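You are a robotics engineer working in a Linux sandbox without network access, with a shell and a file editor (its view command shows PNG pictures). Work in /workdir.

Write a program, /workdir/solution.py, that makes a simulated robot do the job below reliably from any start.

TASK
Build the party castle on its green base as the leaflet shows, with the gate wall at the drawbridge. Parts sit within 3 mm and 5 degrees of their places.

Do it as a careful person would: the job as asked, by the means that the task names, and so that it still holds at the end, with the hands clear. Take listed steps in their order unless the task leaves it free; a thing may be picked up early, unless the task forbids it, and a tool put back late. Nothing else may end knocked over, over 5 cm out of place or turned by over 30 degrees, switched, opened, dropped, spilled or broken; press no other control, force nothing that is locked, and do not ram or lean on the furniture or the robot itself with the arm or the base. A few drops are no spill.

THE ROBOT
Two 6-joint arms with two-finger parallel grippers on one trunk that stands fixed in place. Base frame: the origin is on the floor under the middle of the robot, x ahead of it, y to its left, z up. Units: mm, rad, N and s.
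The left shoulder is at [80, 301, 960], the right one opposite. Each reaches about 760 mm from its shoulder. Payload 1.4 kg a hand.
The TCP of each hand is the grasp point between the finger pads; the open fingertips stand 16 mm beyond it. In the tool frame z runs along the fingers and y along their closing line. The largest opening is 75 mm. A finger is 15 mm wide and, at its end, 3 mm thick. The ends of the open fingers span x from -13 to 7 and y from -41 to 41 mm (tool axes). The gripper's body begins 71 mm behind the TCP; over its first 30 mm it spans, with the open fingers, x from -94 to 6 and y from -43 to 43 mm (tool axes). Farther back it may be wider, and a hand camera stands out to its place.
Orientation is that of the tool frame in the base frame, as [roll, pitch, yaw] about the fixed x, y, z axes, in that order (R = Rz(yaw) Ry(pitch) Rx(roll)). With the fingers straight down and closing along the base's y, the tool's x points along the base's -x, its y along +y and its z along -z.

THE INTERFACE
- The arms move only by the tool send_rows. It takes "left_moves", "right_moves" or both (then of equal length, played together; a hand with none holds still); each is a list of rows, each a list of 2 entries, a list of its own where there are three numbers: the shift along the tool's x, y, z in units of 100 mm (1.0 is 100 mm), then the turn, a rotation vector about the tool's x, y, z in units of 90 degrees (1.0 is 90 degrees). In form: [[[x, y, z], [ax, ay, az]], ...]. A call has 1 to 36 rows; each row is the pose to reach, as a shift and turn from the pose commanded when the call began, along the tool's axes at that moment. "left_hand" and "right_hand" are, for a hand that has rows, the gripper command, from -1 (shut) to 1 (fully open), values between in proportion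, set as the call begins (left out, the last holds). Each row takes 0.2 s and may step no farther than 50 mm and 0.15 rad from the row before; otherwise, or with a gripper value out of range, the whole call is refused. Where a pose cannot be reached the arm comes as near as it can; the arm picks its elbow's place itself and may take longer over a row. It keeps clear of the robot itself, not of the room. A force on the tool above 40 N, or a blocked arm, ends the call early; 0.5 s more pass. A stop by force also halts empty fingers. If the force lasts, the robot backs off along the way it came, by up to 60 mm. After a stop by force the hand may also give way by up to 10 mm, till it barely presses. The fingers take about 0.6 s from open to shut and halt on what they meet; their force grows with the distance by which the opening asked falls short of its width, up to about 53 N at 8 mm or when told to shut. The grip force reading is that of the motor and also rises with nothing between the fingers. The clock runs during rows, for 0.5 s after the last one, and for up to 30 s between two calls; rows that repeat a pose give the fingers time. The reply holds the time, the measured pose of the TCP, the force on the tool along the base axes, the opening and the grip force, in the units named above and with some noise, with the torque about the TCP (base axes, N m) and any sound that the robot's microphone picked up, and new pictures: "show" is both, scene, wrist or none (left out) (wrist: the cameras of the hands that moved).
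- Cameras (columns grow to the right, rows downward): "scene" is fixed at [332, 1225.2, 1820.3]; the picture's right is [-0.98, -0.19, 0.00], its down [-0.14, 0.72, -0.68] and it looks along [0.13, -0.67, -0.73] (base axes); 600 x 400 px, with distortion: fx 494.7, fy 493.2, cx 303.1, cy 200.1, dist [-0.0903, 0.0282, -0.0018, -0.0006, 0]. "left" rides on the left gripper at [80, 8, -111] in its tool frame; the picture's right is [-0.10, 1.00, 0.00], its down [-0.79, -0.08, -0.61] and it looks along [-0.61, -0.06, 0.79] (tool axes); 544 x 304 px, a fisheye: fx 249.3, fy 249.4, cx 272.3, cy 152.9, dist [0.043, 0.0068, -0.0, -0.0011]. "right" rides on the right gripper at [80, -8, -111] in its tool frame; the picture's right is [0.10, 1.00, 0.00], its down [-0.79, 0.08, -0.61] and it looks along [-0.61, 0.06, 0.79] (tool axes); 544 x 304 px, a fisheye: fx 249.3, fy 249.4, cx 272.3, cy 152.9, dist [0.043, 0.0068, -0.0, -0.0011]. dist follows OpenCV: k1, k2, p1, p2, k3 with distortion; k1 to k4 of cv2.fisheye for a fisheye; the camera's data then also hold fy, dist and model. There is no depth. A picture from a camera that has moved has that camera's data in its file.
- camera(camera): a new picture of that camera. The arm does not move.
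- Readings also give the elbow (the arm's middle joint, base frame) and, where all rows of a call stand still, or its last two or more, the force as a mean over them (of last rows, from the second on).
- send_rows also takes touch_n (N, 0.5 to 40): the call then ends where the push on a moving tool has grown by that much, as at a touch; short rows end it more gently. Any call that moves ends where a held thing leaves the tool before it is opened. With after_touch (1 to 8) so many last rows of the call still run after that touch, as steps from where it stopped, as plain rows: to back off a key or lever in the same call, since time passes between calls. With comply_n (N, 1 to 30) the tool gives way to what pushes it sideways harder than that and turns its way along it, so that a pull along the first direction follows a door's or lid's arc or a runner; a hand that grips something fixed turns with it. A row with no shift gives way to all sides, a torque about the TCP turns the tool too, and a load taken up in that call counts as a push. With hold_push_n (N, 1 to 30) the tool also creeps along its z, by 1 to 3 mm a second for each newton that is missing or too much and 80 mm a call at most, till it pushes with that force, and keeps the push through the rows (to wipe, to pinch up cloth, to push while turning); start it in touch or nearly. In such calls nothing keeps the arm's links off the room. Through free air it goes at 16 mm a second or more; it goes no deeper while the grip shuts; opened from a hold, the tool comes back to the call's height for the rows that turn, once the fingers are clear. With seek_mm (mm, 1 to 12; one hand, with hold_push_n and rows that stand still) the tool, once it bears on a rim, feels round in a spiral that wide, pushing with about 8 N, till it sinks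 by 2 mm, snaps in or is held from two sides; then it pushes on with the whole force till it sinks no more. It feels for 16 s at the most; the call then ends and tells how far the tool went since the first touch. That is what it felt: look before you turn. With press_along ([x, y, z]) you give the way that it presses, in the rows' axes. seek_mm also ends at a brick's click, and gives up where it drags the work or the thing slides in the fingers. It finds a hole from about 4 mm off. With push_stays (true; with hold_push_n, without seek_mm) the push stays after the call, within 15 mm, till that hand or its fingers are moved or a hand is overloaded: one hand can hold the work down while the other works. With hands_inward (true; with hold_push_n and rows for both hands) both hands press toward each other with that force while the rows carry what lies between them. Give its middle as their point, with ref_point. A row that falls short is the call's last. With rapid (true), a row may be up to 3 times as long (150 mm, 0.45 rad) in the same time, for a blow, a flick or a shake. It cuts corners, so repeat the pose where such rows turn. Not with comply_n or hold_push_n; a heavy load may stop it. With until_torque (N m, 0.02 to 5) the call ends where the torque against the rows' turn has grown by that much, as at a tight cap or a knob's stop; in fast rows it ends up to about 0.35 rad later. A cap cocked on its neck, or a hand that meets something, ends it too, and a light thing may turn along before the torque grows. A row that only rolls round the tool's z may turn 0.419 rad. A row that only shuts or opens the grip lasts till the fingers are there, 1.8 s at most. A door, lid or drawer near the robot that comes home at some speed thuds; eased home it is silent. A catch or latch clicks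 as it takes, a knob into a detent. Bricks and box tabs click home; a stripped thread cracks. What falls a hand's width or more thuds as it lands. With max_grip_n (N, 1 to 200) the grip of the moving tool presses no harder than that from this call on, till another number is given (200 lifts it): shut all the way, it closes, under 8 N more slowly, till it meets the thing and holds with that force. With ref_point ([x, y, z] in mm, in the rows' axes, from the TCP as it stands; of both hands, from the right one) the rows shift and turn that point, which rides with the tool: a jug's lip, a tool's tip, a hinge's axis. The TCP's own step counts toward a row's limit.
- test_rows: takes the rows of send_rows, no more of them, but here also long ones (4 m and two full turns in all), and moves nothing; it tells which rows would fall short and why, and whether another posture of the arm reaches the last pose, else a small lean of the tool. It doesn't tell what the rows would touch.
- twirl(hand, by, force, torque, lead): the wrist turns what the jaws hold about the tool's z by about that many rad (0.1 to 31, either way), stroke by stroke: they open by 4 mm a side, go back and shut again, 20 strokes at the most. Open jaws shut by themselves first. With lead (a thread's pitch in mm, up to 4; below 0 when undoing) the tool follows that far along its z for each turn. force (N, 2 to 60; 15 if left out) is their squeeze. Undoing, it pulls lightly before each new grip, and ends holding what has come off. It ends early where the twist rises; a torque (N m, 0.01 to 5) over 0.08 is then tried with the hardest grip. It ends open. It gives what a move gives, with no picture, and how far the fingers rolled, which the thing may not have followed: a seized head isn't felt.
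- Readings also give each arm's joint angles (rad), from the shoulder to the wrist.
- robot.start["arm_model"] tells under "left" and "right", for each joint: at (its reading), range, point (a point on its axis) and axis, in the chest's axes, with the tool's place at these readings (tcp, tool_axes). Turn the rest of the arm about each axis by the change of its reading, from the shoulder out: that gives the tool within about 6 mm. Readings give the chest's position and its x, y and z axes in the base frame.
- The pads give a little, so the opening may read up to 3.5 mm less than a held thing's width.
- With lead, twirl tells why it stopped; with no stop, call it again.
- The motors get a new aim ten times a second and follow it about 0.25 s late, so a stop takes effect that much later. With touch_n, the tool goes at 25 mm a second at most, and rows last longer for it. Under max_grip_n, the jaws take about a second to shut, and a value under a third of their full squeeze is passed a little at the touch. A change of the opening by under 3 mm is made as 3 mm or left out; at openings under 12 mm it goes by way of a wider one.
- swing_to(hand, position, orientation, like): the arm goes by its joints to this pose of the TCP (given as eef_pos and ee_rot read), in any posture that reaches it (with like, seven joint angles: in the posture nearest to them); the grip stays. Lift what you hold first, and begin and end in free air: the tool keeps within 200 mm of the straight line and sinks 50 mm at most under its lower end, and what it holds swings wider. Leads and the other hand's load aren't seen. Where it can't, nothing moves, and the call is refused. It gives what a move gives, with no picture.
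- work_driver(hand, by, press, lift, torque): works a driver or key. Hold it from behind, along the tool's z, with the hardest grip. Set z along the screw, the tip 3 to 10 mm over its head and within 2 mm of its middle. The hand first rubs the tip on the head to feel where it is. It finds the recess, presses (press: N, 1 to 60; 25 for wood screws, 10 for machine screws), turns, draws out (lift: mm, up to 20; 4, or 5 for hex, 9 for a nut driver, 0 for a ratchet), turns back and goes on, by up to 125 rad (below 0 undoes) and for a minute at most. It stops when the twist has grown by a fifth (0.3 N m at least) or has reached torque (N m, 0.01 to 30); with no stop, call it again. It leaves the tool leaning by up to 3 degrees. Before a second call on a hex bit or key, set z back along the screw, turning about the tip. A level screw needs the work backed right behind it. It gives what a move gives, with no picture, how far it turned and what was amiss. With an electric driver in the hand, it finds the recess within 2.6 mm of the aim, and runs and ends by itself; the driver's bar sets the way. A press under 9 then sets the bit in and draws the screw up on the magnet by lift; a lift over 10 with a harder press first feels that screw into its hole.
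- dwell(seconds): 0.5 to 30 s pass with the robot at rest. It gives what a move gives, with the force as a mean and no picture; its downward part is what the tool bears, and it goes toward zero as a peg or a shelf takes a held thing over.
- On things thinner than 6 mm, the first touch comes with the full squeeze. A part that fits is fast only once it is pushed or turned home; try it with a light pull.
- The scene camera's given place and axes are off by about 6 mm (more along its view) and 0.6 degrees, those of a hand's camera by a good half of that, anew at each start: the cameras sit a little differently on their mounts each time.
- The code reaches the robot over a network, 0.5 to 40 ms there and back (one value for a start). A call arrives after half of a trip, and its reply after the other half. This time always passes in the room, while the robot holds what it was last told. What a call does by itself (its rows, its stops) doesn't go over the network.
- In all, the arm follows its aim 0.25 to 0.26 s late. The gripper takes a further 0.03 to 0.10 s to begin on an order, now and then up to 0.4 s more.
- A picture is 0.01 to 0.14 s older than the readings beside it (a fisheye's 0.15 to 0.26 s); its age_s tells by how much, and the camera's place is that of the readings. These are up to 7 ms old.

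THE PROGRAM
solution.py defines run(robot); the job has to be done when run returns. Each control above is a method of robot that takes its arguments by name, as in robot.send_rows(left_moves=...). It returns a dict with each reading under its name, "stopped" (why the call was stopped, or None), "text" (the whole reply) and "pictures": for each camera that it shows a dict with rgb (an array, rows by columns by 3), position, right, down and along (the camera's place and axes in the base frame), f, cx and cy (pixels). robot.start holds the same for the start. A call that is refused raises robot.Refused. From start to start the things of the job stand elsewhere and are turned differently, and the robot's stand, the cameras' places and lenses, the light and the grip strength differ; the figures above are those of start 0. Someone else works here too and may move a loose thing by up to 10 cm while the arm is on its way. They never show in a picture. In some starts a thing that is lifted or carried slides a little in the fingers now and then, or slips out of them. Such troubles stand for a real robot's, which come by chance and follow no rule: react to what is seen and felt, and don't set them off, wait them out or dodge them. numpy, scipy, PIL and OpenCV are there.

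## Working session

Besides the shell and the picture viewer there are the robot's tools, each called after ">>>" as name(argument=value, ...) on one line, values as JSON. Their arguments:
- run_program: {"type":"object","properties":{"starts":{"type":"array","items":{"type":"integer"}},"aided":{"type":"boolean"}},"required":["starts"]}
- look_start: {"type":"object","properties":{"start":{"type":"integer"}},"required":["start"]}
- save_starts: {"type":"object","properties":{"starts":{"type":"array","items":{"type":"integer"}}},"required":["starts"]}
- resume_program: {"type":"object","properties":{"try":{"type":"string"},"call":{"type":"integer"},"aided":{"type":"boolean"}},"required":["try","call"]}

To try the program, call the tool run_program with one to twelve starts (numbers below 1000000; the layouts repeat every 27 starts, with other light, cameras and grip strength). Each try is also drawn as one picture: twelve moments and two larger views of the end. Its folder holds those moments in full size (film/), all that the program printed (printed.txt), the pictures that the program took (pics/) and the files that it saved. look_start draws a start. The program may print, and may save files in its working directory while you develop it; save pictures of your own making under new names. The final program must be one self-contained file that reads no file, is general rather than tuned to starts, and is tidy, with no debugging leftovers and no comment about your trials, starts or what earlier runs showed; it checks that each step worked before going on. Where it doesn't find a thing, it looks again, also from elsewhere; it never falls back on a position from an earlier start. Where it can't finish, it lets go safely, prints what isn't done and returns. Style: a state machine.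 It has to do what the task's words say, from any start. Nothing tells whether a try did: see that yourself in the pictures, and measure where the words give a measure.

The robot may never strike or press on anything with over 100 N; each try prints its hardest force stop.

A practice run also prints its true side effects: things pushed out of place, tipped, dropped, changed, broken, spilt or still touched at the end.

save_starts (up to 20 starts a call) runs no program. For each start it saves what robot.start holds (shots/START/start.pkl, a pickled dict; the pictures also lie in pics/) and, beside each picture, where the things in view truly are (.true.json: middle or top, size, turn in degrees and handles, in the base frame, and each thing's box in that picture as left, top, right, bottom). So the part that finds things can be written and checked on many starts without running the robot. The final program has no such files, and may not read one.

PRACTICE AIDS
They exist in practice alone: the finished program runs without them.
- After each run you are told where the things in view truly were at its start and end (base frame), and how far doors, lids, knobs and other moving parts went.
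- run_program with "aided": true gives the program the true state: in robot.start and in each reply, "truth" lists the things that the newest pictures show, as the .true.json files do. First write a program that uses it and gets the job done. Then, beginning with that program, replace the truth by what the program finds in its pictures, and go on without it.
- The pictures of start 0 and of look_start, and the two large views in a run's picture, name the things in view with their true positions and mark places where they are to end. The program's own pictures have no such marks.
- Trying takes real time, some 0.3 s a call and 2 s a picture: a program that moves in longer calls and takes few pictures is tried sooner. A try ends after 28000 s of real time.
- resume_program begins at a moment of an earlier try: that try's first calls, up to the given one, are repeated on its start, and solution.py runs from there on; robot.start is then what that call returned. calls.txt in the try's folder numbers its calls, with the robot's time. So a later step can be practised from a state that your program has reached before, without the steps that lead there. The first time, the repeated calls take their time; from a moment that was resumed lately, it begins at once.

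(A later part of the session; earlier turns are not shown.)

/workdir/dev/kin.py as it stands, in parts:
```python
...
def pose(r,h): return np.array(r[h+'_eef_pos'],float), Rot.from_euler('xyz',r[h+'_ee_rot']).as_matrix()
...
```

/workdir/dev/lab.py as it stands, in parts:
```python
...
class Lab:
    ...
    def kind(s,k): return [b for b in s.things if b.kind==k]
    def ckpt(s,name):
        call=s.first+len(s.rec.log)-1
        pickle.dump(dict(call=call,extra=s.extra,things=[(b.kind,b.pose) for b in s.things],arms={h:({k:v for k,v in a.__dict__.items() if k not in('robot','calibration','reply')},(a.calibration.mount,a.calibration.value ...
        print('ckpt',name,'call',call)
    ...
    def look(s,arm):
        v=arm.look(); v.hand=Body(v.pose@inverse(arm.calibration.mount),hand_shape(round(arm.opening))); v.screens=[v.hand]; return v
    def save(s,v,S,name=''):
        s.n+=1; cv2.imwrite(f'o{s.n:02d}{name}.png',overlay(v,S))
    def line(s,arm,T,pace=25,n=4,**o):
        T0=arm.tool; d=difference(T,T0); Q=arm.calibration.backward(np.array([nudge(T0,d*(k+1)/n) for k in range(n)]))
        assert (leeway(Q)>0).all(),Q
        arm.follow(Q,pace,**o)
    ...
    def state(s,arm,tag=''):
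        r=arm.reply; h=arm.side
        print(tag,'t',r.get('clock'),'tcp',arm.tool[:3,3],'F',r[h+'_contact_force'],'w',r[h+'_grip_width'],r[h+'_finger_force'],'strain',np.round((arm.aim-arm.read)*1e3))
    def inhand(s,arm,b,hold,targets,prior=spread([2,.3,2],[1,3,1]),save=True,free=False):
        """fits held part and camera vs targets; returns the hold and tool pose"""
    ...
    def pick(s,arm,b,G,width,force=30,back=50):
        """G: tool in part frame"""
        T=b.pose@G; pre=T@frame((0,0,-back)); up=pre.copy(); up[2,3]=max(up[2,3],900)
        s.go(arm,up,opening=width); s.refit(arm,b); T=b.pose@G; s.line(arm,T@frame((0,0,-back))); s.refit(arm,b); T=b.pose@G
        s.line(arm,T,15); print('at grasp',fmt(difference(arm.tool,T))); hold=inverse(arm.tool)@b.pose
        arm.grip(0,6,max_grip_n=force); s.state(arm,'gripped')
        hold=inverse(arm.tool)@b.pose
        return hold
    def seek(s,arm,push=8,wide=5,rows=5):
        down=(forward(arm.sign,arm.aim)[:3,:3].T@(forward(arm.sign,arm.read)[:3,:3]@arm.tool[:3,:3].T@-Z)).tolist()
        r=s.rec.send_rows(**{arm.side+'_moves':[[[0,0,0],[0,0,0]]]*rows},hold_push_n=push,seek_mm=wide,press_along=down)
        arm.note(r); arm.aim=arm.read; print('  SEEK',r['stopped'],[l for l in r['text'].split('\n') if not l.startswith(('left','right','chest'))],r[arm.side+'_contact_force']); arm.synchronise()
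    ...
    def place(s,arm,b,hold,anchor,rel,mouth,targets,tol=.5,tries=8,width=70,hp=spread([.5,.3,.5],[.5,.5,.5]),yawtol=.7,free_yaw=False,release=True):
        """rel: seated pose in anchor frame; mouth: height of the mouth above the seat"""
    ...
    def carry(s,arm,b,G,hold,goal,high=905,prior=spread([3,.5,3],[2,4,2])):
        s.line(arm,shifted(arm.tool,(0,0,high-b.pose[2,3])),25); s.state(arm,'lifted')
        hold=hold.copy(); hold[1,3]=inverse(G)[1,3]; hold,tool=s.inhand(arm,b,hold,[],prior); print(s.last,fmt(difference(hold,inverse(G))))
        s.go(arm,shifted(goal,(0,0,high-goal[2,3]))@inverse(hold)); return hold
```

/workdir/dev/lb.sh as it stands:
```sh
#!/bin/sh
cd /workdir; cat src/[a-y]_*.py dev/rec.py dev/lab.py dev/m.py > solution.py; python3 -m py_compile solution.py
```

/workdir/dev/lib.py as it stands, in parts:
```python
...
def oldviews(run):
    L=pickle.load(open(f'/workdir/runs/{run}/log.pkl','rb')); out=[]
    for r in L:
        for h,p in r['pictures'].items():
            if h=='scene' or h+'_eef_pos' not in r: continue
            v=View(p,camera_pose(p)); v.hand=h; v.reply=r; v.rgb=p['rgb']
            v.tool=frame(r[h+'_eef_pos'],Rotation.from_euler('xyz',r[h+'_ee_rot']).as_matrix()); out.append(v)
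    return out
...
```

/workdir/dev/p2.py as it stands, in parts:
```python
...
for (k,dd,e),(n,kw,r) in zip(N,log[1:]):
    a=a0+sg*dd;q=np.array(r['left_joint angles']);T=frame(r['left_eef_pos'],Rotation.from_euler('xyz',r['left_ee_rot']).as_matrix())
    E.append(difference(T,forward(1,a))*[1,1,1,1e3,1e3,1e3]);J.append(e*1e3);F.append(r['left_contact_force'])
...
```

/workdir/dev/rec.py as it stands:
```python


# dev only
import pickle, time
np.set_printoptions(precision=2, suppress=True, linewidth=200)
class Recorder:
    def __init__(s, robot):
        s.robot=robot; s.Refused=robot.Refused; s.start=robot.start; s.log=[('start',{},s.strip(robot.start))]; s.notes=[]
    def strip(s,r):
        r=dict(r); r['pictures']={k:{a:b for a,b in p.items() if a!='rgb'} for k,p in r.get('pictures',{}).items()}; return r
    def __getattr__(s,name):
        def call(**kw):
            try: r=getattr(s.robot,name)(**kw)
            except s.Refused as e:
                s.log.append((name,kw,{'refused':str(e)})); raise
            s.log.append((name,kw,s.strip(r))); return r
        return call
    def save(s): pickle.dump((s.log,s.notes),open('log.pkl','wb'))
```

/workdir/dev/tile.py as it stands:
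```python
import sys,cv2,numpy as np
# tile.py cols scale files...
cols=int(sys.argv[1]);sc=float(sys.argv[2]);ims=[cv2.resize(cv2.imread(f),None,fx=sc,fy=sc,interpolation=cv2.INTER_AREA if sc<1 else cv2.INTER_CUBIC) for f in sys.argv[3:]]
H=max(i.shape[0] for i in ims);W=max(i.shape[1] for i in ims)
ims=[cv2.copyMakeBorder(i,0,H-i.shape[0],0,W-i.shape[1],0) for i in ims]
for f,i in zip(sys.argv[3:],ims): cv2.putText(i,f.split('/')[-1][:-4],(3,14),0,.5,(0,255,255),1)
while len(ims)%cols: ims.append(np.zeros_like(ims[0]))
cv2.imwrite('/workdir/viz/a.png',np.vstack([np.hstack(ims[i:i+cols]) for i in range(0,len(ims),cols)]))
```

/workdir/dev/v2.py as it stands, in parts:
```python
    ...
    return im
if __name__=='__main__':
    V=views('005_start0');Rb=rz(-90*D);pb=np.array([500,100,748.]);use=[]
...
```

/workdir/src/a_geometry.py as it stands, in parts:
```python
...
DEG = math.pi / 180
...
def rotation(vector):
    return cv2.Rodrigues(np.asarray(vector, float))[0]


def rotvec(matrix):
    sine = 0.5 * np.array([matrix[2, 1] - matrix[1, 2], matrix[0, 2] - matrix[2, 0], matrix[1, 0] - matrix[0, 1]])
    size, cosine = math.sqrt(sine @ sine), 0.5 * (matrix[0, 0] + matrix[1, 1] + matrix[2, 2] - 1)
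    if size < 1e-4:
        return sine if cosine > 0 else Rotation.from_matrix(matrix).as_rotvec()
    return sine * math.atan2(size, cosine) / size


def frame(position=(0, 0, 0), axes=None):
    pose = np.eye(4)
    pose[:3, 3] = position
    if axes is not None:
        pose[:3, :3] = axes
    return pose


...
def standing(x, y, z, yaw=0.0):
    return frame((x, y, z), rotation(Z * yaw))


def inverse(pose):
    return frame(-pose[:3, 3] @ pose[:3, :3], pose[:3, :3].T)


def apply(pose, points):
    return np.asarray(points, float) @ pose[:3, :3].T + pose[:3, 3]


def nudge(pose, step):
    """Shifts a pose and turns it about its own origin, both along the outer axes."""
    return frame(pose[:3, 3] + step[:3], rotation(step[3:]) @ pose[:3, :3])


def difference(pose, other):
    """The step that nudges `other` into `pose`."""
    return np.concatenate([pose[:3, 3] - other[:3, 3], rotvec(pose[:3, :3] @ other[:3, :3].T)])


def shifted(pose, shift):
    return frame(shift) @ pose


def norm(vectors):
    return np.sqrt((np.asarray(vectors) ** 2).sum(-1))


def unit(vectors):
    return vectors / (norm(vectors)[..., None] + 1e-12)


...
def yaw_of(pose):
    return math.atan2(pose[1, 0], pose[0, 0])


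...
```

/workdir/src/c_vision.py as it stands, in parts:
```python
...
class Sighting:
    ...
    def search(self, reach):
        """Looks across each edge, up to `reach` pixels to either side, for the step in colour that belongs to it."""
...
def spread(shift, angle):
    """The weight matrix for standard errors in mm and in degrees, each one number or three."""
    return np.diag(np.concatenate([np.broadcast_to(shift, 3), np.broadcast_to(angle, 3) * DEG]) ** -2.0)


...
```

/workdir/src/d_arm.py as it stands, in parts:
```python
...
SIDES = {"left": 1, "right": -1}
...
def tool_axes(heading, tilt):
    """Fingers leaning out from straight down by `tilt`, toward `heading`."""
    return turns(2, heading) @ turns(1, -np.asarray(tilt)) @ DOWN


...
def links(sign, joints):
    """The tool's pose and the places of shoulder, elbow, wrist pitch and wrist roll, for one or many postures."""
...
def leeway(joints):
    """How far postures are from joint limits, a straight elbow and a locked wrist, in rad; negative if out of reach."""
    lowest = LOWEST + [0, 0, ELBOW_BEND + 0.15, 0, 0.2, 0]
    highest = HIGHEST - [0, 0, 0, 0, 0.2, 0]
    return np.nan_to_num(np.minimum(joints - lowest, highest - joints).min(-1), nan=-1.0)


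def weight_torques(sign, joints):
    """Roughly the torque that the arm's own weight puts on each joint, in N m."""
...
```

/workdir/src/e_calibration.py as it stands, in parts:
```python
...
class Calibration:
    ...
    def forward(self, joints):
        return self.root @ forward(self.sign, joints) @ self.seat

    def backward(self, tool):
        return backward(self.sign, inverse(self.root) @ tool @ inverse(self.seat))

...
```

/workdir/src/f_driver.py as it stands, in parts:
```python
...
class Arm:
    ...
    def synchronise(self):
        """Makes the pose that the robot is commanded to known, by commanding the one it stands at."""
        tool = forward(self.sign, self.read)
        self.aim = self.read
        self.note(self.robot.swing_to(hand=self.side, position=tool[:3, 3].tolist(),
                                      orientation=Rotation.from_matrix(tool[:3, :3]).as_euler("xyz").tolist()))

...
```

>>> resume_program(try="017_start2", call=155)

```text
start 2: the program ran to its end; ended at 348 s after 57 calls; force stops 0; side effects: none; picture: runs/018_start2/film.png
truly, at the start (base frame, mm): castle base middle [379.0, 66.0, 739.0], turned -167.0 degrees; castle tower middle [398.0, 470.0, 794.0], turned 98.0 degrees; castle wall middle [412.0, -201.0, 770.0], turned -87.0 degrees; tower roof middle [260.0, 456.0, 766.0], turned 92.0 degrees; castle flag middle [287.0, 263.0, 769.0], turned -90.0 degrees; castle tower middle [447.0, 370.0, 794.0], turned -128.0 degrees; castle wall middle [288.0, -208.0, 770.0], turned -87.0 degrees; tower roof middle [224.0, -200.0, 763.0], turned 97.0 degrees; castle flag middle [349.0, 263.0, 769.0], turned -90.0 degrees; castle tower middle [568.0, 514.0, 785.0], turned 75.0 degrees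; castle wall middle [474.0, -198.0, 770.0], turned -87.0 degrees; tower roof middle [329.0, -354.0, 766.0], turned 102.0 degrees; castle flag middle [411.0, 263.0, 769.0], turned -90.0 degrees; castle tower middle [326.0, 553.0, 785.0], turned -63.0 degrees; gate wall middle [350.0, -205.0, 778.0], turned -87.0 degrees; tower roof middle [226.0, 262.0, 763.0], turned -55.0 degrees
truly, at the end (base frame, mm): castle base middle [379.0, 66.0, 739.0], turned -167.0 degrees; castle tower middle [328.0, -23.0, 795.0], turned 13.0 degrees; castle wall middle [412.0, -201.0, 770.0], turned -87.0 degrees; tower roof middle [260.0, 456.0, 766.0], turned 92.0 degrees; castle flag middle [287.0, 263.0, 769.0], turned -90.0 degrees; castle tower middle [464.0, 8.0, 795.0], turned 103.0 degrees; castle wall middle [395.0, -7.0, 779.0], turned -167.0 degrees; tower roof middle [224.0, -200.0, 763.0], turned 97.0 degrees; castle flag middle [349.0, 263.0, 769.0], turned -90.0 degrees; castle tower middle [568.0, 514.0, 785.0], turned 75.0 degrees; castle wall middle [473.0, -198.0, 770.0], turned -87.0 degrees; tower roof middle [329.0, -354.0, 766.0], turned 102.0 degrees; castle flag middle [411.0, 263.0, 769.0], turned -90.0 degrees; castle tower middle [432.0, 145.0, 795.0], turned -77.0 degrees; gate wall middle [350.0, -205.0, 778.0], turned -87.0 degrees; tower roof middle [226.0, 262.0, 763.0], turned -55.0 degrees
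 123 124
refit wall [ 286.57 -210.67  738.01] 92.4 139 145
at grasp [-0.99 -1.45 -2.72 -0.09  0.42 -0.31]
gripped t 267.9 tcp [ 286.69 -210.86  787.3 ] F [0.3, -0.4, 0.4] w 5.4 27.3 strain [ 4.  1.  5. -1. -4.  8.]
lifted t 270.4 tcp [ 285.35 -211.41  927.54] F [-3.3, -0.4, -2.1] w 5.4 26.8 strain [ -2.  -2. -15.   4.  -0.  -1.]
{'cam': array([ 0.,  0.,  0., -0.,  0.,  0.]), 'hold': array([-1.76,  0.4 , -1.78, -0.28, -0.62,  0.06]), 'n': [(56, 74)]} [-2.47  0.4  -4.41 -0.11 -0.66  0.  ]
ckpt w1 call 165
  0 [-1.44 -3.75  0.   -0.09  0.34 -0.46] h 10.0 [(57, 92), (159, 195), (32, 33), (86, 87)]
  1 [ 1.62  2.88  0.    0.16 -0.19  0.63] h 9.5 [(49, 81), (149, 183), (31, 31), (99, 101)]
  2 [ 1.23  2.44  0.    0.23 -0.17  0.51] h 12.2 [(48, 73), (149, 180), (30, 31), (103, 104)]
  3 [ 0.02  0.36  0.    0.05 -0.04 -0.1 ] h 11.2 [(50, 73), (148, 176), (30, 30), (105, 106)]
    entered? [-1.24 -0.53 -6.04 -0.59  0.46  0.1 ] [-1.6, -1.6, -0.2]
    seated? [-0.68  0.51  2.   -0.2  -0.15  0.34] [2.5, 3.0, 5.7] [(3, 7), (153, 173), (52, 58), (5, 5)]
    released [-0.09  0.34  0.05 -0.2  -0.08  0.02] [(57, 61), (162, 190), (50, 58), (46, 62)]
refit wall [ 472.71 -203.86  739.01] -87.3 122 142
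refit wall [ 473.   -203.42  739.11] -87.4 115 124
at grasp [-1.29 -1.14  7.14  0.05  0.38  0.23]
gripped t 309.0 tcp [ 477.14 -203.9   818.75] F [-1.5, -0.2, 2.7] w 0.0 40.2 strain [ -1.  18.   2. -11.  -6.  -2.]
lifted t 311.5 tcp [ 476.09 -202.85  957.64] F [-1.2, -0.7, -2.7] w 0.0 40.2 strain [ -2.  -8. -17.  10.  -1.  -1.]
{'cam': array([0., 0., 0., 0., 0., 0.]), 'hold': array([-0.,  0.,  0., -0.,  0., -0.]), 'n': [(0, 149)]} [10.65  0.    2.07  0.15  1.15  0.06]
ckpt w2 call 191
  0 [-0.65 -2.07  0.    0.05  0.13  0.05] h 16.9 [(0, 149), (0, 0), (98, 122), (36, 41)]
  1 [ 0.64  2.12  0.    0.24 -0.1  -0.03] h 18.8 [(0, 149), (0, 0), (79, 97), (39, 44)]
  2 [ 1.13  0.35  0.    0.1  -0.15 -0.05] h 13.8 [(0, 149), (0, 0), (98, 123), (44, 51)]
  3 [ 0.83 -0.56  0.   -0.05  0.    0.03] h 19.7 [(0, 149), (0, 0), (78, 97), (39, 45)]
  4 [ 0.12  0.92  0.   -0.16  0.07  0.  ] h 16.0 [(0, 149), (0, 0), (94, 117), (49, 54)]
  5 [ 0.02 -0.38  0.   -0.1   0.15  0.16] h 16.0 [(1, 149), (0, 0), (98, 122), (43, 49)]
    entered? [-1.08 -0.7  -4.   -0.52  0.67  0.23] [-5.0, -3.2, 0.1]
    seated? [ 0.93  0.43 -4.1   0.06  0.05  0.06] [-0.4, 0.0, 1.3] [(0, 53), (34, 55), (222, 259), (151, 213)]
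    released [0. 0. 0. 0. 0. 0.] [(0, 90), (26, 49), (197, 252), (135, 200)]
ckpt walls call 212
```

```bash
cd /workdir; python3 dev/tile.py 2 0.75 runs/018_start2/o02.png runs/018_start2/o04.png runs/018_start2/o05.png runs/018_start2/o06.png runs/018_start2/o07.png runs/018_start2/o09.png
```

```text
(no output)
```

View /workdir/viz/a.png

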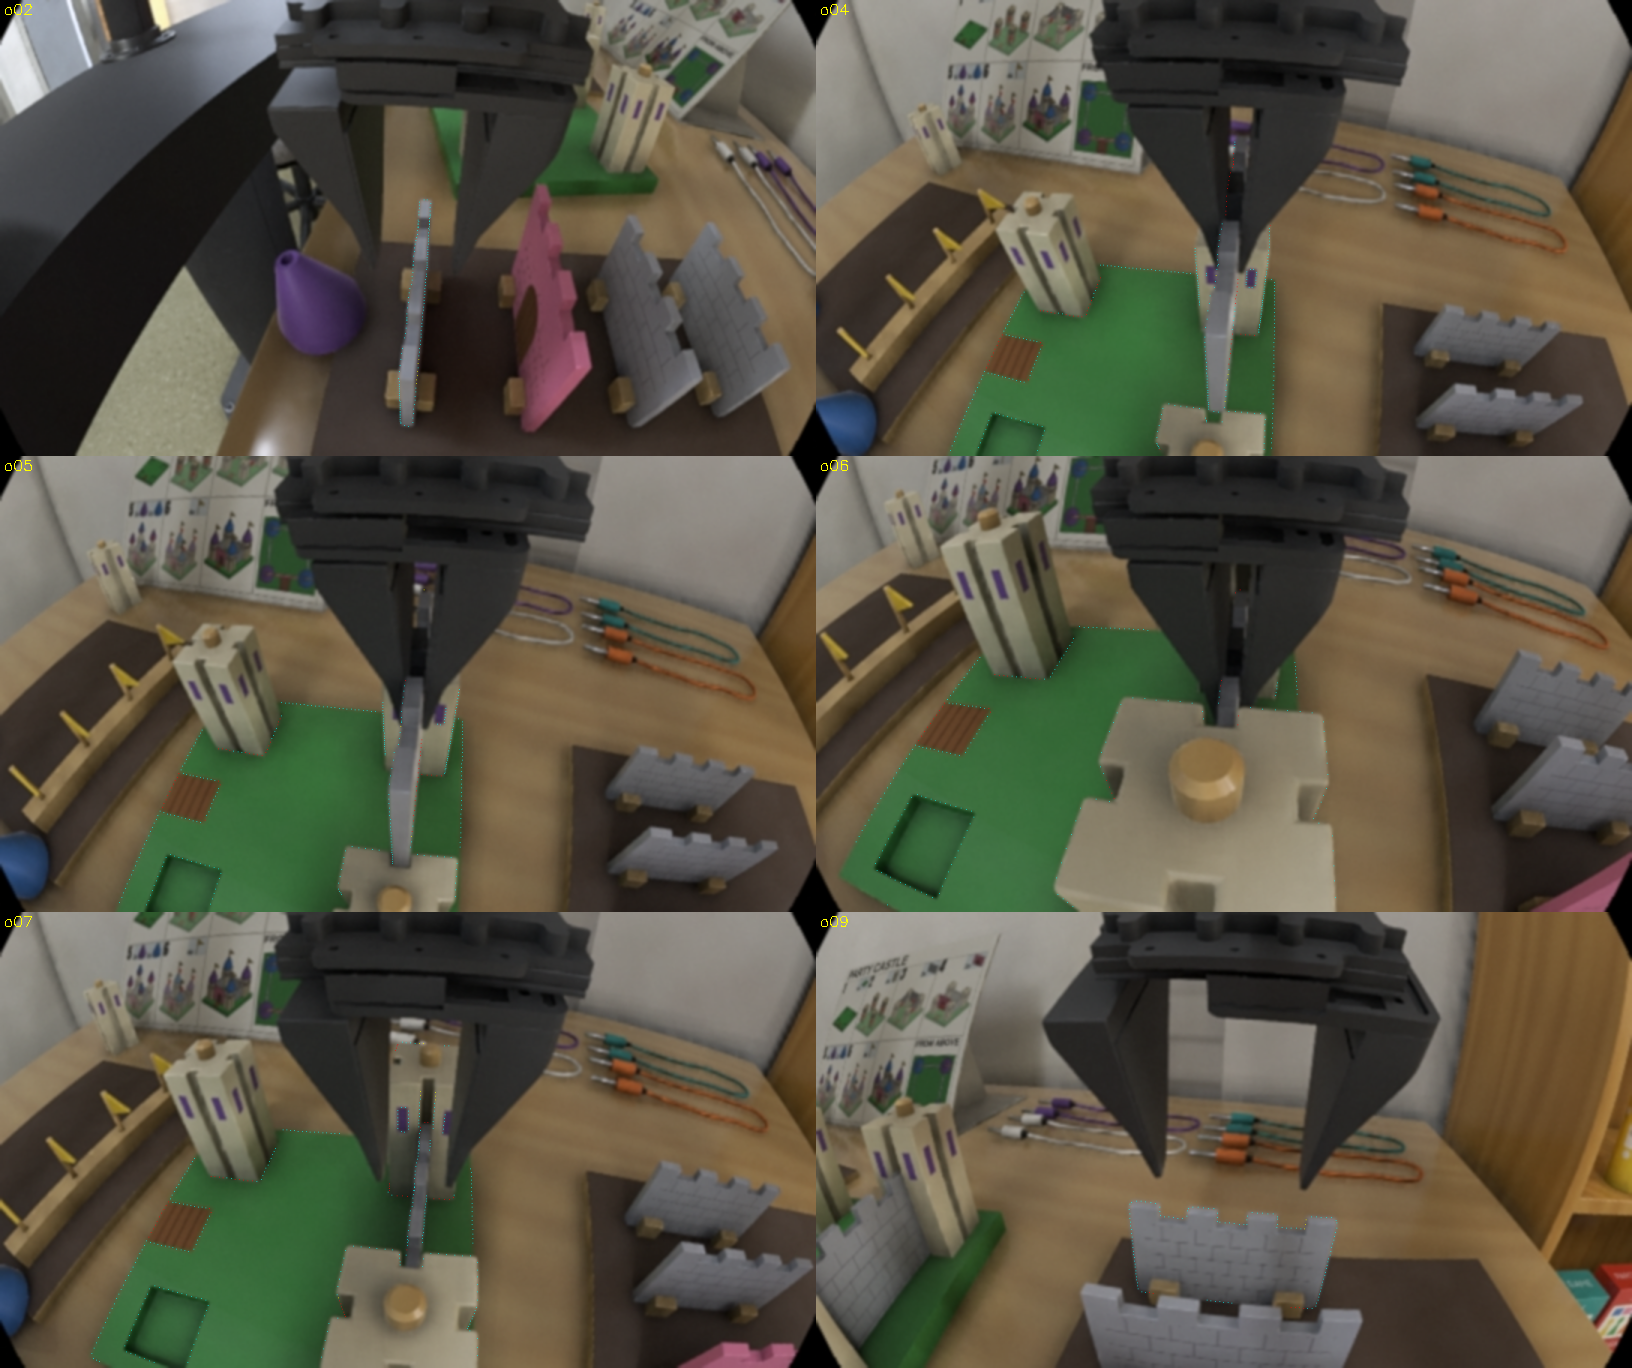

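```bash
cd /workdir/dev; cat > p3.py <<'E'
from lib import *
def replay(run,first):
    """yields per send_rows: side, aims (joint rows), read before, read after"""
    log,N=pickle.load(open(f'../runs/{run}/log.pkl','rb')); cmd=dict(first); read={}
    for i,(n,kw,r) in enumerate(log):
        if n=='camera' or 'refused' in r: continue
        now={h:np.array(r[h+'_joint angles'])[[0,1,3,4,5,6]] for h in SIDES}
        ik={h:backward(SIDES[h],frame(r[h+'_eef_pos'],Rotation.from_euler('xyz',r[h+'_ee_rot']).as_matrix())) for h in SIDES}
        if n=='swing_to': cmd[kw['hand']]=frame(kw['position'],Rotation.from_euler('xyz',kw['orientation']).as_matrix())
        if n=='send_rows':
            h='left' if 'left_moves' in kw else 'right'
            if h in cmd:
                P=np.array([cmd[h]@frame(np.array(a)*100,rotation(np.array(b)*math.pi/2)) for a,b in kw[h+'_moves']]);cmd[h]=P[-1]
                yield i,h,backward(SIDES[h],P),read[h],ik[h],now[h],kw
        read=ik
if __name__=='__main__':
    for i,h,A,r0,r1,j,kw in replay('018_start2',{}):
        if len(A)>6 and i<36: print(i,len(A),'q',r1.round(2),'move',((r1-r0)*1e3).round(),'lag',((A[-2]-r1)*1e3).round(),'ik-j',((r1-j)*1e3).round(), weight_torques(-1,r1)[1:3].round(1))
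E
python3 p3.py
```

```text
2 18 q [ 0.4  -0.06  2.18  0.95  1.39 -1.17] move [  560.  -187.   370.  -258.  -196. -1032.] lag [  5. -19.  12.  -8. -12.  -9.] ik-j [ 0. -0. -0. -2.  1. -0.] [4.2 4.7]
4 7 q [ 0.4   0.09  2.34  0.67  1.4  -1.16] move [   4.  150.  160. -279.    9.   12.] lag [  7.  14.  10. -15.  13.  12.] ik-j [ 1. -0. -1.  3.  0. -2.] [4.7 4. ]
6 7 q [ 0.43  0.23  2.41  0.45  1.39 -1.12] move [  26.  142.   68. -218.   -6.   32.] lag [ 11.  13.  11. -11.  -8.  13.] ik-j [-1. -1.  1. -1.  1. -1.] [5.1 3.3]
8 10 q [ 0.42 -0.07  2.09  1.07  1.39 -1.13] move [  -7. -305. -321.  618.    1.   -7.] lag [ -3. -12. -22.  11.  -1.  -4.] ik-j [ 1.  0. -0. -1.  1. -0.] [4.3 4.8]
10 17 q [0.69 0.74 1.02 1.25 1.62 0.52] move [  261.   815. -1070.   181.   230.  1658.] lag [  5.  17. -10.   5.   9.  11.] ik-j [-0.  1. -2.  1.  1.  1.] [10.2  5. ]
11 12 q [0.68 0.71 1.17 1.1  1.62 0.52] move [  -3.  -30.  147. -146.   -7.   -4.] lag [ -1.  23. -10.  -2.  -1.   1.] ik-j [ 1. -1.  2. -0.  1.  1.] [10.1  5.1]
13 12 q [0.69 0.73 1.14 1.1  1.62 0.51] move [  8.  19. -27.   1.   2.  -9.] lag [-0. 15. -3. -1. -2.  0.] ik-j [ 0.  1.  0.  1. -1.  1.] [10.2  5.1]
15 12 q [0.69 0.72 1.15 1.1  1.62 0.51] move [-2. -9.  5. -1. -2.  3.] lag [ 1. 19.  2. -2.  2.  3.] ik-j [-0.  0. -1.  0.  1. -0.] [10.1  5.1]
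17 12 q [0.69 0.72 1.16 1.1  1.62 0.52] move [-2. -5. 14. -5.  1.  7.] lag [ 1. 22. -8.  2.  1.  2.] ik-j [-1.  1. -1. -1.  0. -1.] [10.1  5.1]
21 13 q [0.69 0.84 1.36 0.8  1.62 0.52] move [   1.   84.  198. -294.   -1.    3.] lag [ -1.  27.  26. -33.  -4.   6.] ik-j [ 0.  0. -1. -1. -1. -1.] [10.4  4.7]
24 7 q [0.7  0.74 1.32 0.94 1.62 0.54] move [  11. -100.  -45.  141.   -2.   14.] lag [  7. -26. -12.  10.   7.   7.] ik-j [-1. -1.  2. -2. -0.  0.] [10.1  4.9]
26 7 q [0.7  0.7  1.1  1.2  1.62 0.53] move [  -4.  -40. -218.  260.    0.   -6.] lag [ -3. -25. -19.  13.   0.  -3.] ik-j [ 0. -1.  0. -1. -0.  0.] [10.  5.]
28 10 q [0.26 0.26 1.89 0.48 1.66 0.24] move [-440. -446.  890. -809.   49. -290.] lag [ -3. -28.  19. -19.  11. -11.] ik-j [-1.  1. -2.  0. -0. -0.] [7.3 5.3]
30 7 q [0.26 0.35 2.   0.29 1.65 0.24] move [   9.   90.  110. -189.  -15.    1.] lag [  7.  18.  15. -19. -11.  -0.] ik-j [-1.  1.  0.  1. -1. -1.] [7.5 4.9]
32 7 q [0.25 0.48 1.95 0.21 1.64 0.23] move [-19. 134. -56. -79.  -6. -15.] lag [ -5.  38. -12. -47.  -7.  -9.] ik-j [-1. -1.  1. -1. -0. -1.] [8.2 4.7]
34 10 q [0.25 0.3  1.62 0.69 1.65 0.22] move [   1. -198. -316.  505.    0.   -1.] lag [ -3. -18. -24.  17.  -1.  -2.] ik-j [ 1. -1.  1. -1. -1. -0.] [7.8 5.6]
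```

```bash
cd /workdir; cat > dev/m.py <<'E'


def run(robot):
    lab=Lab(robot,load='018_start2/walls'); L=lab.L; T=lab.kind('tower'); base=lab.base; A,C,D=T[0],T[1],T[2]; W=lab.kind('wall')
    W[2].pose=standing(473,-203.4,739,-87.4*DEG)
    try:
        L.synchronise()
        r=lab.kind('blue roof')[1]; r.pose=standing(*r.pose[:3,3],.5); G=frame((0,0,2.5),tool_axes(0,30*DEG))@frame((-6.15,0,-16))@frame((0,0,0))
        G=frame((3,0,3),tool_axes(0,30*DEG))@frame((-6.15,0,-16))
        hold=lab.pick(L,r,G,74,force=25,back=55); rel=standing(0,0,100,-.4)
        f=lambda:standing(*apply(A.pose,(0,0,100))-[0,0,100])
        hold=lab.carry(L,r,G,hold,f()@rel,885); lab.ckpt('r1')
        lab.place(L,r,hold,f,rel,10,[A],tol=1,width=74,yawtol=5); lab.line(L,shifted(L.tool,(0,0,60)))
        lab.ckpt('roof')
        fl=lab.kind('flag')[0]; fl.pose=standing(*fl.pose[:3,3],yaw_of(fl.pose)); G=frame((16,0,51),tool_axes(math.pi/2,30*DEG))
        hold=lab.pick(L,fl,G,60,force=12,back=45); lab.save(lab.look(L),[],'flag')
        lab.line(L,shifted(L.tool,(0,0,50)),10); hold,tool=lab.inhand(L,fl,hold,[],spread(3,8)); print(lab.last); lab.state(L)
        lab.extra['hold']=hold; lab.ckpt('flag')
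    finally: lab.rec.save()
E
dev/lb.sh
```

```text
(no output)
```

>>> resume_program(try="018_start2", call=212)

```text
start 2: the program crashed; ended at 362 s after 13 calls; force stops 0; side effects: none; picture: runs/019_start2/film.png
truly, at the start (base frame, mm): castle base middle [379.0, 66.0, 739.0], turned -167.0 degrees; castle tower middle [398.0, 470.0, 794.0], turned 98.0 degrees; castle wall middle [412.0, -201.0, 770.0], turned -87.0 degrees; tower roof middle [260.0, 456.0, 766.0], turned 92.0 degrees; castle flag middle [287.0, 263.0, 769.0], turned -90.0 degrees; castle tower middle [447.0, 370.0, 794.0], turned -128.0 degrees; castle wall middle [288.0, -208.0, 770.0], turned -87.0 degrees; tower roof middle [224.0, -200.0, 763.0], turned 97.0 degrees; castle flag middle [349.0, 263.0, 769.0], turned -90.0 degrees; castle tower middle [568.0, 514.0, 785.0], turned 75.0 degrees; castle wall middle [474.0, -198.0, 770.0], turned -87.0 degrees; tower roof middle [329.0, -354.0, 766.0], turned 102.0 degrees; castle flag middle [411.0, 263.0, 769.0], turned -90.0 degrees; castle tower middle [326.0, 553.0, 785.0], turned -63.0 degrees; gate wall middle [350.0, -205.0, 778.0], turned -87.0 degrees; tower roof middle [226.0, 262.0, 763.0], turned -55.0 degrees
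truly, at the end (base frame, mm): castle base middle [379.0, 66.0, 739.0], turned -167.0 degrees; castle tower middle [328.0, -23.0, 795.0], turned 13.0 degrees; castle wall middle [412.0, -201.0, 770.0], turned -87.0 degrees; tower roof middle [260.0, 456.0, 766.0], turned 92.0 degrees; castle flag middle [287.0, 263.0, 769.0], turned -90.0 degrees; castle tower middle [464.0, 8.0, 795.0], turned 103.0 degrees; castle wall middle [395.0, -7.0, 779.0], turned -167.0 degrees; tower roof middle [224.0, -200.0, 763.0], turned 97.0 degrees; castle flag middle [349.0, 263.0, 769.0], turned -90.0 degrees; castle tower middle [568.0, 514.0, 785.0], turned 75.0 degrees; castle wall middle [473.0, -198.0, 770.0], turned -87.0 degrees; tower roof middle [329.0, -354.0, 766.0], turned 102.0 degrees; castle flag middle [411.0, 263.0, 769.0], turned -90.0 degrees; castle tower middle [432.0, 145.0, 795.0], turned -77.0 degrees; gate wall middle [350.0, -205.0, 778.0], turned -87.0 degrees; tower roof middle [226.0, 262.0, 763.0], turned -55.0 degrees
refit blue roof [262.21 450.73 738.96] 28.8 65 73
refit blue roof [262.21 450.73 738.96] 28.8 0 94
at grasp [-33.11 -13.97  46.87  -0.82   3.14   1.16]
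gripped t 358.8 tcp [230.58 438.47 805.87] F [-1.8, -1.1, 0.3] w 0.0 40.2 strain [  30.  371.  -21. -409.  -14.   19.]
lifted t 359.8 tcp [215.11 433.39 872.78] F [-0.3, -1.9, -1.7] w 0.0 40.5 strain [  21.  -10. -339.  334.  -14.    8.]
{'cam': array([0., 0., 0., 0., 0., 0.]), 'hold': array([ 0.73, -0.03,  0.08, -0.15, -0.07,  0.08]), 'n': [(2, 55)]} [-8.64 -0.03 57.72  1.3  -2.83  0.96]
ckpt r1 call 222
  0 [-155.42  341.75    0.      6.68  -18.88   52.28] h -89.4 [(0, 56), (33, 47), (82, 110)]
Traceback (most recent call last):
  File "solution.py", line 1005, in run
    lab.place(L,r,hold,f,rel,10,[A],tol=1,width=74,yawtol=5); lab.line(L,shifted(L.tool,(0,0,60)))
    ~~~~~~~~~^^^^^^^^^^^^^^^^^^^^^^^^^^^^^^^^^^^^^^^^^^^^^^^
  File "solution.py", line 975, in place
    s.dither(arm,q); see(it==0); g=shifted(goal(),(0,0,mouth)); P,a=s.crossing(arm,b.pose,g[2,3]); e=difference(P,g); n+=1
    ~~~~~~~~^^^^^^^
  File "solution.py", line 949, in dither
    arm.send(aims+[a+up*.026,a+up*.013])
    ~~~~~~~~^^^^^^^^^^^^^^^^^^^^^^^^^^^^
  File "solution.py", line 773, in send
    self.note(self.robot.send_rows(**{self.side + "_moves": rows}, **options))
              ~~~~~~~~~~~~~~~~~~~~^^^^^^^^^^^^^^^^^^^^^^^^^^^^^^^^^^^^^^^^^^^
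  File "solution.py", line 823, in call
    try: r=getattr(s.robot,name)(**kw)
           ~~~~~~~~~~~~~~~~~~~~~^^^^^^
Refused: NaN is not a number from -15 to 15
```

```bash
cd /workdir/dev; cat > txt.py <<'E'
import pickle,sys
log,N=pickle.load(open(f'../runs/{sys.argv[1]}/log.pkl','rb'))
for i,(n,kw,r) in enumerate(log):
    t=[l for l in r.get('text',r.get('refused','')).split('\n') if not l.startswith(('left_','right_','left joints','right joints','chest','clock'))]
    if n!='camera' and (t or len(sys.argv)>2): print(i,n,r.get('clock'),t,[r.get(h+k) for h in('left','right') if h+'_moves' in kw for k in('_eef_pos','_joint angles')])
E
python3 txt.py 019_start2 1
```

```text
0 start 348.4 [] []
1 swing_to 349.1 [] []
2 send_rows 351.8 [] [[237.2, 445.5, 904.0], [-0.698, -0.459, 0.0, 2.52, 0.562, 1.499, -0.215]]
4 send_rows 353.4 ["left hand out of reach, approached as far as the arm can: row 5 (row 5: the arm would meet the robot's body; short by 11.0 mm and 0.0 rad)"] [[228.6, 443.8, 813.8], [-0.709, -0.218, 0.0, 2.775, 0.103, 1.51, -0.22]]
6 send_rows 354.4 ["left hand out of reach, approached as far as the arm can: row 2 (row 2: the arm would meet the robot's body; short by 8.0 mm and 0.0 rad)"] [[224.8, 442.8, 805.0], [-0.703, -0.169, 0.0, 2.773, 0.087, 1.529, -0.209]]
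7 send_rows 358.8 [] [[226.0, 444.4, 805.1], [-0.703, -0.166, 0.0, 2.773, 0.077, 1.534, -0.204]]
8 send_rows 359.8 ["left hand out of reach, approached as far as the arm can: row 2 (row 2: the arm would meet the robot's body; short by 7.0 mm and 0.0 rad)"] [[211.0, 438.8, 874.0], [-0.714, -0.478, 0.0, 2.637, 0.517, 1.555, -0.197]]
10 send_rows 360.8 ["left hand out of reach, approached as far as the arm can: row 2 (row 2: the arm would meet the robot's body; short by 32.0 mm and 0.017 rad)"] [[203.0, 429.8, 828.4], [-0.688, -0.344, 0.0, 2.752, 0.335, 1.576, -0.199]]
11 send_rows 361.6 ["left hand out of reach, approached as far as the arm can: row 1 (row 1: the arm would meet the robot's body; short by 9.0 mm and 0.087 rad)"] [[205.4, 432.0, 829.7], [-0.689, -0.349, 0.0, 2.754, 0.319, 1.576, -0.201]]
13 send_rows None ['NaN is not a number from -15 to 15'] [None, None]
```

```bash
cd /workdir; cat > dev/m.py <<'E'


def run(robot):
    lab=Lab(robot,load='018_start2/walls'); rng=np.random.default_rng(0); import re
    try:
        for arm in (lab.L,lab.R):
            arm.synchronise(); T0=forward(arm.sign,arm.aim); n=0
            while n<(110 if arm.sign>0 else 40):
                p=np.array([rng.uniform(60,260),arm.sign*rng.uniform(-50,620),rng.uniform(745,960)]); rad=math.atan2(p[1]-300*arm.sign,p[0]-60)
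                E=frame(p,tool_axes(rad+rng.uniform(-1.7,1.7),rng.uniform(-50,60)*DEG)@rotation(X*rng.uniform(-.3,.3)))
                d=unit(np.array([1,0,rng.uniform(-.2,1.)]))*170
                P=np.array([shifted(E,d*s) for s in np.linspace(1,0,29)]); Q=backward(arm.sign,P)
                if leeway(Q).min()<.03: continue
                A=forward(arm.sign,np.linspace(arm.aim,Q[0],8)[1:]); steps=inverse(T0)@np.concatenate([A,P])
                rows=[[(step[:3, 3] / 100).tolist(), (rotvec(step[:3, :3]) / (math.pi / 2)).tolist()] for step in steps]
                r=lab.rec.test_rows(**{arm.side+'_moves':rows}); n+=1
                lab.rec.notes.append((arm.sign,np.concatenate([A,P]),r['text']))
                if n<3: print(r['text'][:500])
    finally: lab.rec.save()
E
dev/lb.sh
```

```text
(no output)
```

>>> resume_program(try="018_start2", call=212)

```text
start 2: the program ran to its end; ended at 352 s after 152 calls; force stops 0; side effects: none; picture: runs/020_start2/film.png
truly, at the start (base frame, mm): castle base middle [379.0, 66.0, 739.0], turned -167.0 degrees; castle tower middle [398.0, 470.0, 794.0], turned 98.0 degrees; castle wall middle [412.0, -201.0, 770.0], turned -87.0 degrees; tower roof middle [260.0, 456.0, 766.0], turned 92.0 degrees; castle flag middle [287.0, 263.0, 769.0], turned -90.0 degrees; castle tower middle [447.0, 370.0, 794.0], turned -128.0 degrees; castle wall middle [288.0, -208.0, 770.0], turned -87.0 degrees; tower roof middle [224.0, -200.0, 763.0], turned 97.0 degrees; castle flag middle [349.0, 263.0, 769.0], turned -90.0 degrees; castle tower middle [568.0, 514.0, 785.0], turned 75.0 degrees; castle wall middle [474.0, -198.0, 770.0], turned -87.0 degrees; tower roof middle [329.0, -354.0,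 766.0], turned 102.0 degrees; castle flag middle [411.0, 263.0, 769.0], turned -90.0 degrees; castle tower middle [326.0, 553.0, 785.0], turned -63.0 degrees; gate wall middle [350.0, -205.0, 778.0], turned -87.0 degrees; tower roof middle [226.0, 262.0, 763.0], turned -55.0 degrees
truly, at the end (base frame, mm): castle base middle [379.0, 66.0, 739.0], turned -167.0 degrees; castle tower middle [328.0, -23.0, 795.0], turned 13.0 degrees; castle wall middle [412.0, -201.0, 770.0], turned -87.0 degrees; tower roof middle [260.0, 456.0, 766.0], turned 92.0 degrees; castle flag middle [287.0, 263.0, 769.0], turned -90.0 degrees; castle tower middle [464.0, 8.0, 795.0], turned 103.0 degrees; castle wall middle [395.0, -7.0, 779.0], turned -167.0 degrees; tower roof middle [224.0, -200.0, 763.0], turned 97.0 degrees; castle flag middle [349.0, 263.0, 769.0], turned -90.0 degrees; castle tower middle [568.0, 514.0, 785.0], turned 75.0 degrees; castle wall middle [473.0, -198.0, 770.0], turned -87.0 degrees; tower roof middle [329.0, -354.0, 766.0], turned 102.0 degrees; castle flag middle [411.0, 263.0, 769.0], turned -90.0 degrees; castle tower middle [432.0, 145.0, 795.0], turned -77.0 degrees; gate wall middle [350.0, -205.0, 778.0], turned -87.0 degrees; tower roof middle [226.0, 262.0, 763.0], turned -55.0 degrees
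every row is in reach
left hand would fall short: row 27, 28, 29, 30, 31, 32, 33, 34, 35, 36 (row 27: the arm would meet the robot's body; short by 5.0 mm and 0.0 rad; no clear posture reaches the last pose from here)
right hand would fall short: row 36 (row 36: the arm would meet the robot's body; short by 5.0 mm and 0.0 rad; no clear posture reaches the last pose from here; it does with the tool turned by [-0.07, 0.227, 0.105] rad about the base axes)
every row is in reach
```

```bash
cd /workdir/dev; cat > p4.py <<'E'
from lib import *
import re
log,N=pickle.load(open('../runs/020_start2/log.pkl','rb'))
bd=[];ok=[];why=collections.Counter()
for s,P,t in N:
    m=re.search(r'\(row (\d+): ([^;]*);',t)
    if not m: ok.append((s,P[-1]));continue
    k=int(m.group(1))-1;why[m.group(2)]+=1
    if k>7 and 'body' in m.group(2): bd.append((s,nudge(P[k-1],.5*difference(P[k],P[k-1]))))
    else: print(s,k,m.group(2),P[k][:3,3])
print(why,len(bd),len(ok))
def parts(s,T):
    q=backward(s,T);_,pl=links(s,q)
    cam=np.array([80,8*s,-111.])
    return dict(cam=apply(T,[cam]),stick=apply(T,np.linspace([-10,0,-111],cam,6)),fing=apply(T,[(x,y,z) for y in(-41,41) for x,z in((6,16),(-6,16),(6,-30),(-46,-30))]),rails=apply(T,list(itertools.product((-94,-44,6),(-62,0,62),(-72,-101)))),motor=apply(T,np.linspace((-44,0,-115),(-44,0,-166),4)),drop=np.linspace(pl[2],pl[3],3),fore=np.linspace(pl[1],pl[2],8))
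names=list(parts(*bd[0]));B=[parts(*b) for b in bd];O=[parts(*b) for b in ok]
def dist(p,v):
    d=np.stack([p[:,0]-v[0],abs(p[:,1])-v[1],np.maximum(p[:,2]-v[2],v[3]-p[:,2])],1);return (norm(np.maximum(d,0))+np.minimum(d.max(1),0)).min()
def D(v,S): return np.array([[dist(b[n],v)-v[4+i] for i,n in enumerate(names)] for b in S])
v0=np.array([110,380,895,850,25,10,10,10,35,35,35.])
r=least_squares(lambda v:np.concatenate([D(v,B).min(1),np.minimum(D(v,O).min(1),0),(v-v0)*.05]),v0,loss='soft_l1',f_scale=3)
print(r.x,names);d=D(r.x,B)
for (s,T),x,b in zip(bd,d,B):
    if abs(x.min())>5: print(s,names[x.argmin()],round(x.min()),'tcp',T[:3,3].round(),'cam',b['cam'][0].round(),'roll',b['drop'][-1].round(),x.round())
print(collections.Counter(names[i] for i in d.argmin(1)),np.sort(D(r.x,O).min(1))[:8])
E
python3 p4.py
```

```text
Counter({"the arm would meet the robot's body": 68}) 68 82
[282.9  511.53 926.85 906.94 -12.81  -8.76  -6.6   -8.74  -7.14  -3.12  27.61] ['cam', 'stick', 'fing', 'rails', 'motor', 'drop', 'fore']
1 fing 6 tcp [167. 276. 945.] cam [ 129.  229. 1068.] roll [ 194.  345. 1100.] [154. 134.   6.  77. 130. 176. 219.]
1 fing 7 tcp [124. 421. 950.] cam [-12. 416. 971.] roll [  36.  388. 1095.] [ 57.  52.   7.  65. 140. 171. 200.]
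1 fing 12 tcp [224. 455. 951.] cam [125. 362. 972.] roll [ 155.  399. 1099.] [ 58.  54.  12.  74. 143. 175. 192.]
1 fing 6 tcp [161. 377. 905.] cam [ 113.  330. 1025.] roll [ 184.  439. 1064.] [111.  96.   6.  42.  94. 141. 183.]
1 motor 6 tcp [241. 124. 778.] cam [270. 194. 893.] roll [229.  74. 943.] [ 27.  23. 105.  36.   6.  19.  62.]
1 fing 8 tcp [155. 440. 874.] cam [219. 394. 986.] roll [ 122.  473. 1039.] [ 72.  66.   8.  24.  68. 115. 159.]
1 fing 38 tcp [119. 166. 974.] cam [120. 303. 988.] roll [ 112.  262. 1117.] [ 74.  70.  38.  98. 164. 194. 129.]
1 motor 7 tcp [302. 105. 772.] cam [185. 119. 842.] roll [275. 100. 942.] [ 77.  38. 108.  39.   7.  18.  58.]
1 fing 8 tcp [192. 326. 913.] cam [ 182.  239. 1018.] roll [ 151.  358. 1077.] [104. 100.   8.  53. 107. 153. 195.]
1 motor 7 tcp [312.  53. 809.] cam [188.  86. 859.] roll [249.  33. 968.] [61. 10. 74. 13.  7. 45. 83.]
1 fing 15 tcp [157. 327. 958.] cam [ 149.  241. 1065.] roll [ 194.  355. 1124.] [151. 147.  15.  99. 154. 200. 241.]
1 fing 11 tcp [196. 340. 865.] cam [224. 248. 963.] roll [ 198.  360. 1035.] [ 49.  45.  11.  14.  65. 112. 155.]
-1 fing 26 tcp [ 187. -115.  966.] cam [  89. -211.  972.] roll [ 120. -194. 1103.] [ 58.  54.  26.  80. 152. 180. 171.]
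Counter({'fing': 25, 'rails': 25, 'motor': 12, 'stick': 4, 'drop': 2}) [-3.14 -3.02 -2.93 -2.92 -2.9  -2.73 -2.32 -2.11]
```

```bash
cd /workdir/dev; cat >> p4.py <<'E'
print('-----')
def hubd(p,s,v):
    d=np.stack([norm(p[:,:2]-[60,300*s])-v[11],p[:,2]-v[12]],1);return (norm(np.maximum(d,0))+np.minimum(d.max(1),0)).min()
def upper(p,s,T,v):
    a,b=links(s,backward(s,T))[1][:2];t=np.clip((p-a)@(b-a)/((b-a)@(b-a)),0,1);return norm(p-a-t[:,None]*(b-a)).min()-v[13]
def D(v,S,K): return np.array([[[f-v[4+i] for f in(dist(b[n],v),hubd(b[n],s,v),upper(b[n],s,T,v) if i<5 else 999)] for i,n in enumerate(names)] for b,(s,T) in zip(S,K)]).reshape(len(S),-1)
best=None
for x0,z0 in[(150,880),(170,900),(130,860)]:
    v0=np.array([x0,400,z0,z0-50,25,15,15,15,40,40,40.,45,990,35])
    r=least_squares(lambda v:np.concatenate([D(v,B,bd).min(1),np.minimum(D(v,O,ok).min(1),0),(v-v0)*np.r_[[.02]*4,[.15]*7,.05,.05,.1]]),v0,loss='soft_l1',f_scale=3,max_nfev=25)
    print(r.cost,r.x)
    if best is None or r.cost<best.cost: best=r
d=D(best.x,B,bd)
for (s,T),x,b in zip(bd,d,B):
    if abs(x.min())>6: print(s,names[x.argmin()//3],x.argmin()%3,round(x.min()),'tcp',T[:3,3].round(),'cam',b['cam'][0].round(),'roll',b['drop'][-1].round())
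print(collections.Counter((names[i//3],i%3) for i in d.argmin(1)),np.sort(D(best.x,O,ok).min(1))[:8])
E
sed -i '/^v0=np.array(\[110/,/^print(collections/d' p4.py; python3 p4.py
```

```text
Counter({"the arm would meet the robot's body": 68}) 68 82
-----
816.5821700918883 [163.29 435.44 856.6  781.29  16.23  16.3    0.45  -0.47  40.    40.    40.    37.09 988.03  42.11]
665.268433239574 [192.31 436.22 853.05 866.86  17.69  17.89  11.7    9.27  23.26  40.    40.    35.98 992.52  35.62]
817.335449064666 [155.03 426.55 847.92 789.57  25.02  15.     9.31   8.51  40.    40.    40.    35.98 986.35  33.23]
1 rails 0 7 tcp [189. 484. 791.] cam [121. 500. 909.] roll [232. 432. 950.]
1 stick 2 17 tcp [224. 455. 951.] cam [125. 362. 972.] roll [ 155.  399. 1099.]
1 stick 0 13 tcp [236. 437. 863.] cam [104. 404. 884.] roll [ 152.  414. 1011.]
1 rails 0 11 tcp [225. 361. 824.] cam [151. 302. 923.] roll [196. 414. 985.]
1 rails 0 7 tcp [241. 124. 778.] cam [270. 194. 893.] roll [229.  74. 943.]
1 fing 0 8 tcp [210. 425. 849.] cam [252. 412. 978.] roll [188. 532. 982.]
1 fing 0 12 tcp [200. 232. 852.] cam [264. 272. 967.] roll [ 170.  186. 1016.]
1 fing 0 13 tcp [198. 204. 860.] cam [141. 306. 933.] roll [ 161.  210. 1028.]
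1 stick 0 -7 tcp [290.  50. 788.] cam [184.  -4. 856.] roll [256.  52. 956.]
1 rails 0 10 tcp [259.  85. 803.] cam [301. 162. 908.] roll [231.  64. 972.]
1 rails 2 -7 tcp [196. 322. 859.] cam [123. 225. 922.] roll [ 164.  302. 1027.]
1 fing 0 6 tcp [ 97. 475. 846.] cam [  1. 453. 941.] roll [ 113.  466. 1017.]
1 stick 0 -10 tcp [312.  53. 809.] cam [188.  86. 859.] roll [249.  33. 968.]
-1 stick 0 23 tcp [ 134. -495.  884.] cam [  38. -398.  894.] roll [  60. -430. 1025.]
-1 rails 2 -21 tcp [ 164. -222.  886.] cam [ 139. -357.  898.] roll [ 136. -316. 1027.]
-1 stick 2 22 tcp [ 187. -115.  966.] cam [  89. -211.  972.] roll [ 120. -194. 1103.]
-1 stick 2 11 tcp [ 214. -175.  925.] cam [ 142. -289.  951.] roll [ 184. -252. 1075.]
Counter({('fing', np.int64(0)): 25, ('stick', np.int64(0)): 14, ('rails', np.int64(0)): 11, ('stick', np.int64(2)): 8, ('rails', np.int64(2)): 7, ('fing', np.int64(2)): 2, ('motor', np.int64(0)): 1}) [-2.96 -2.72 -1.93 -1.79  1.6   1.65  2.13  2.19]
```

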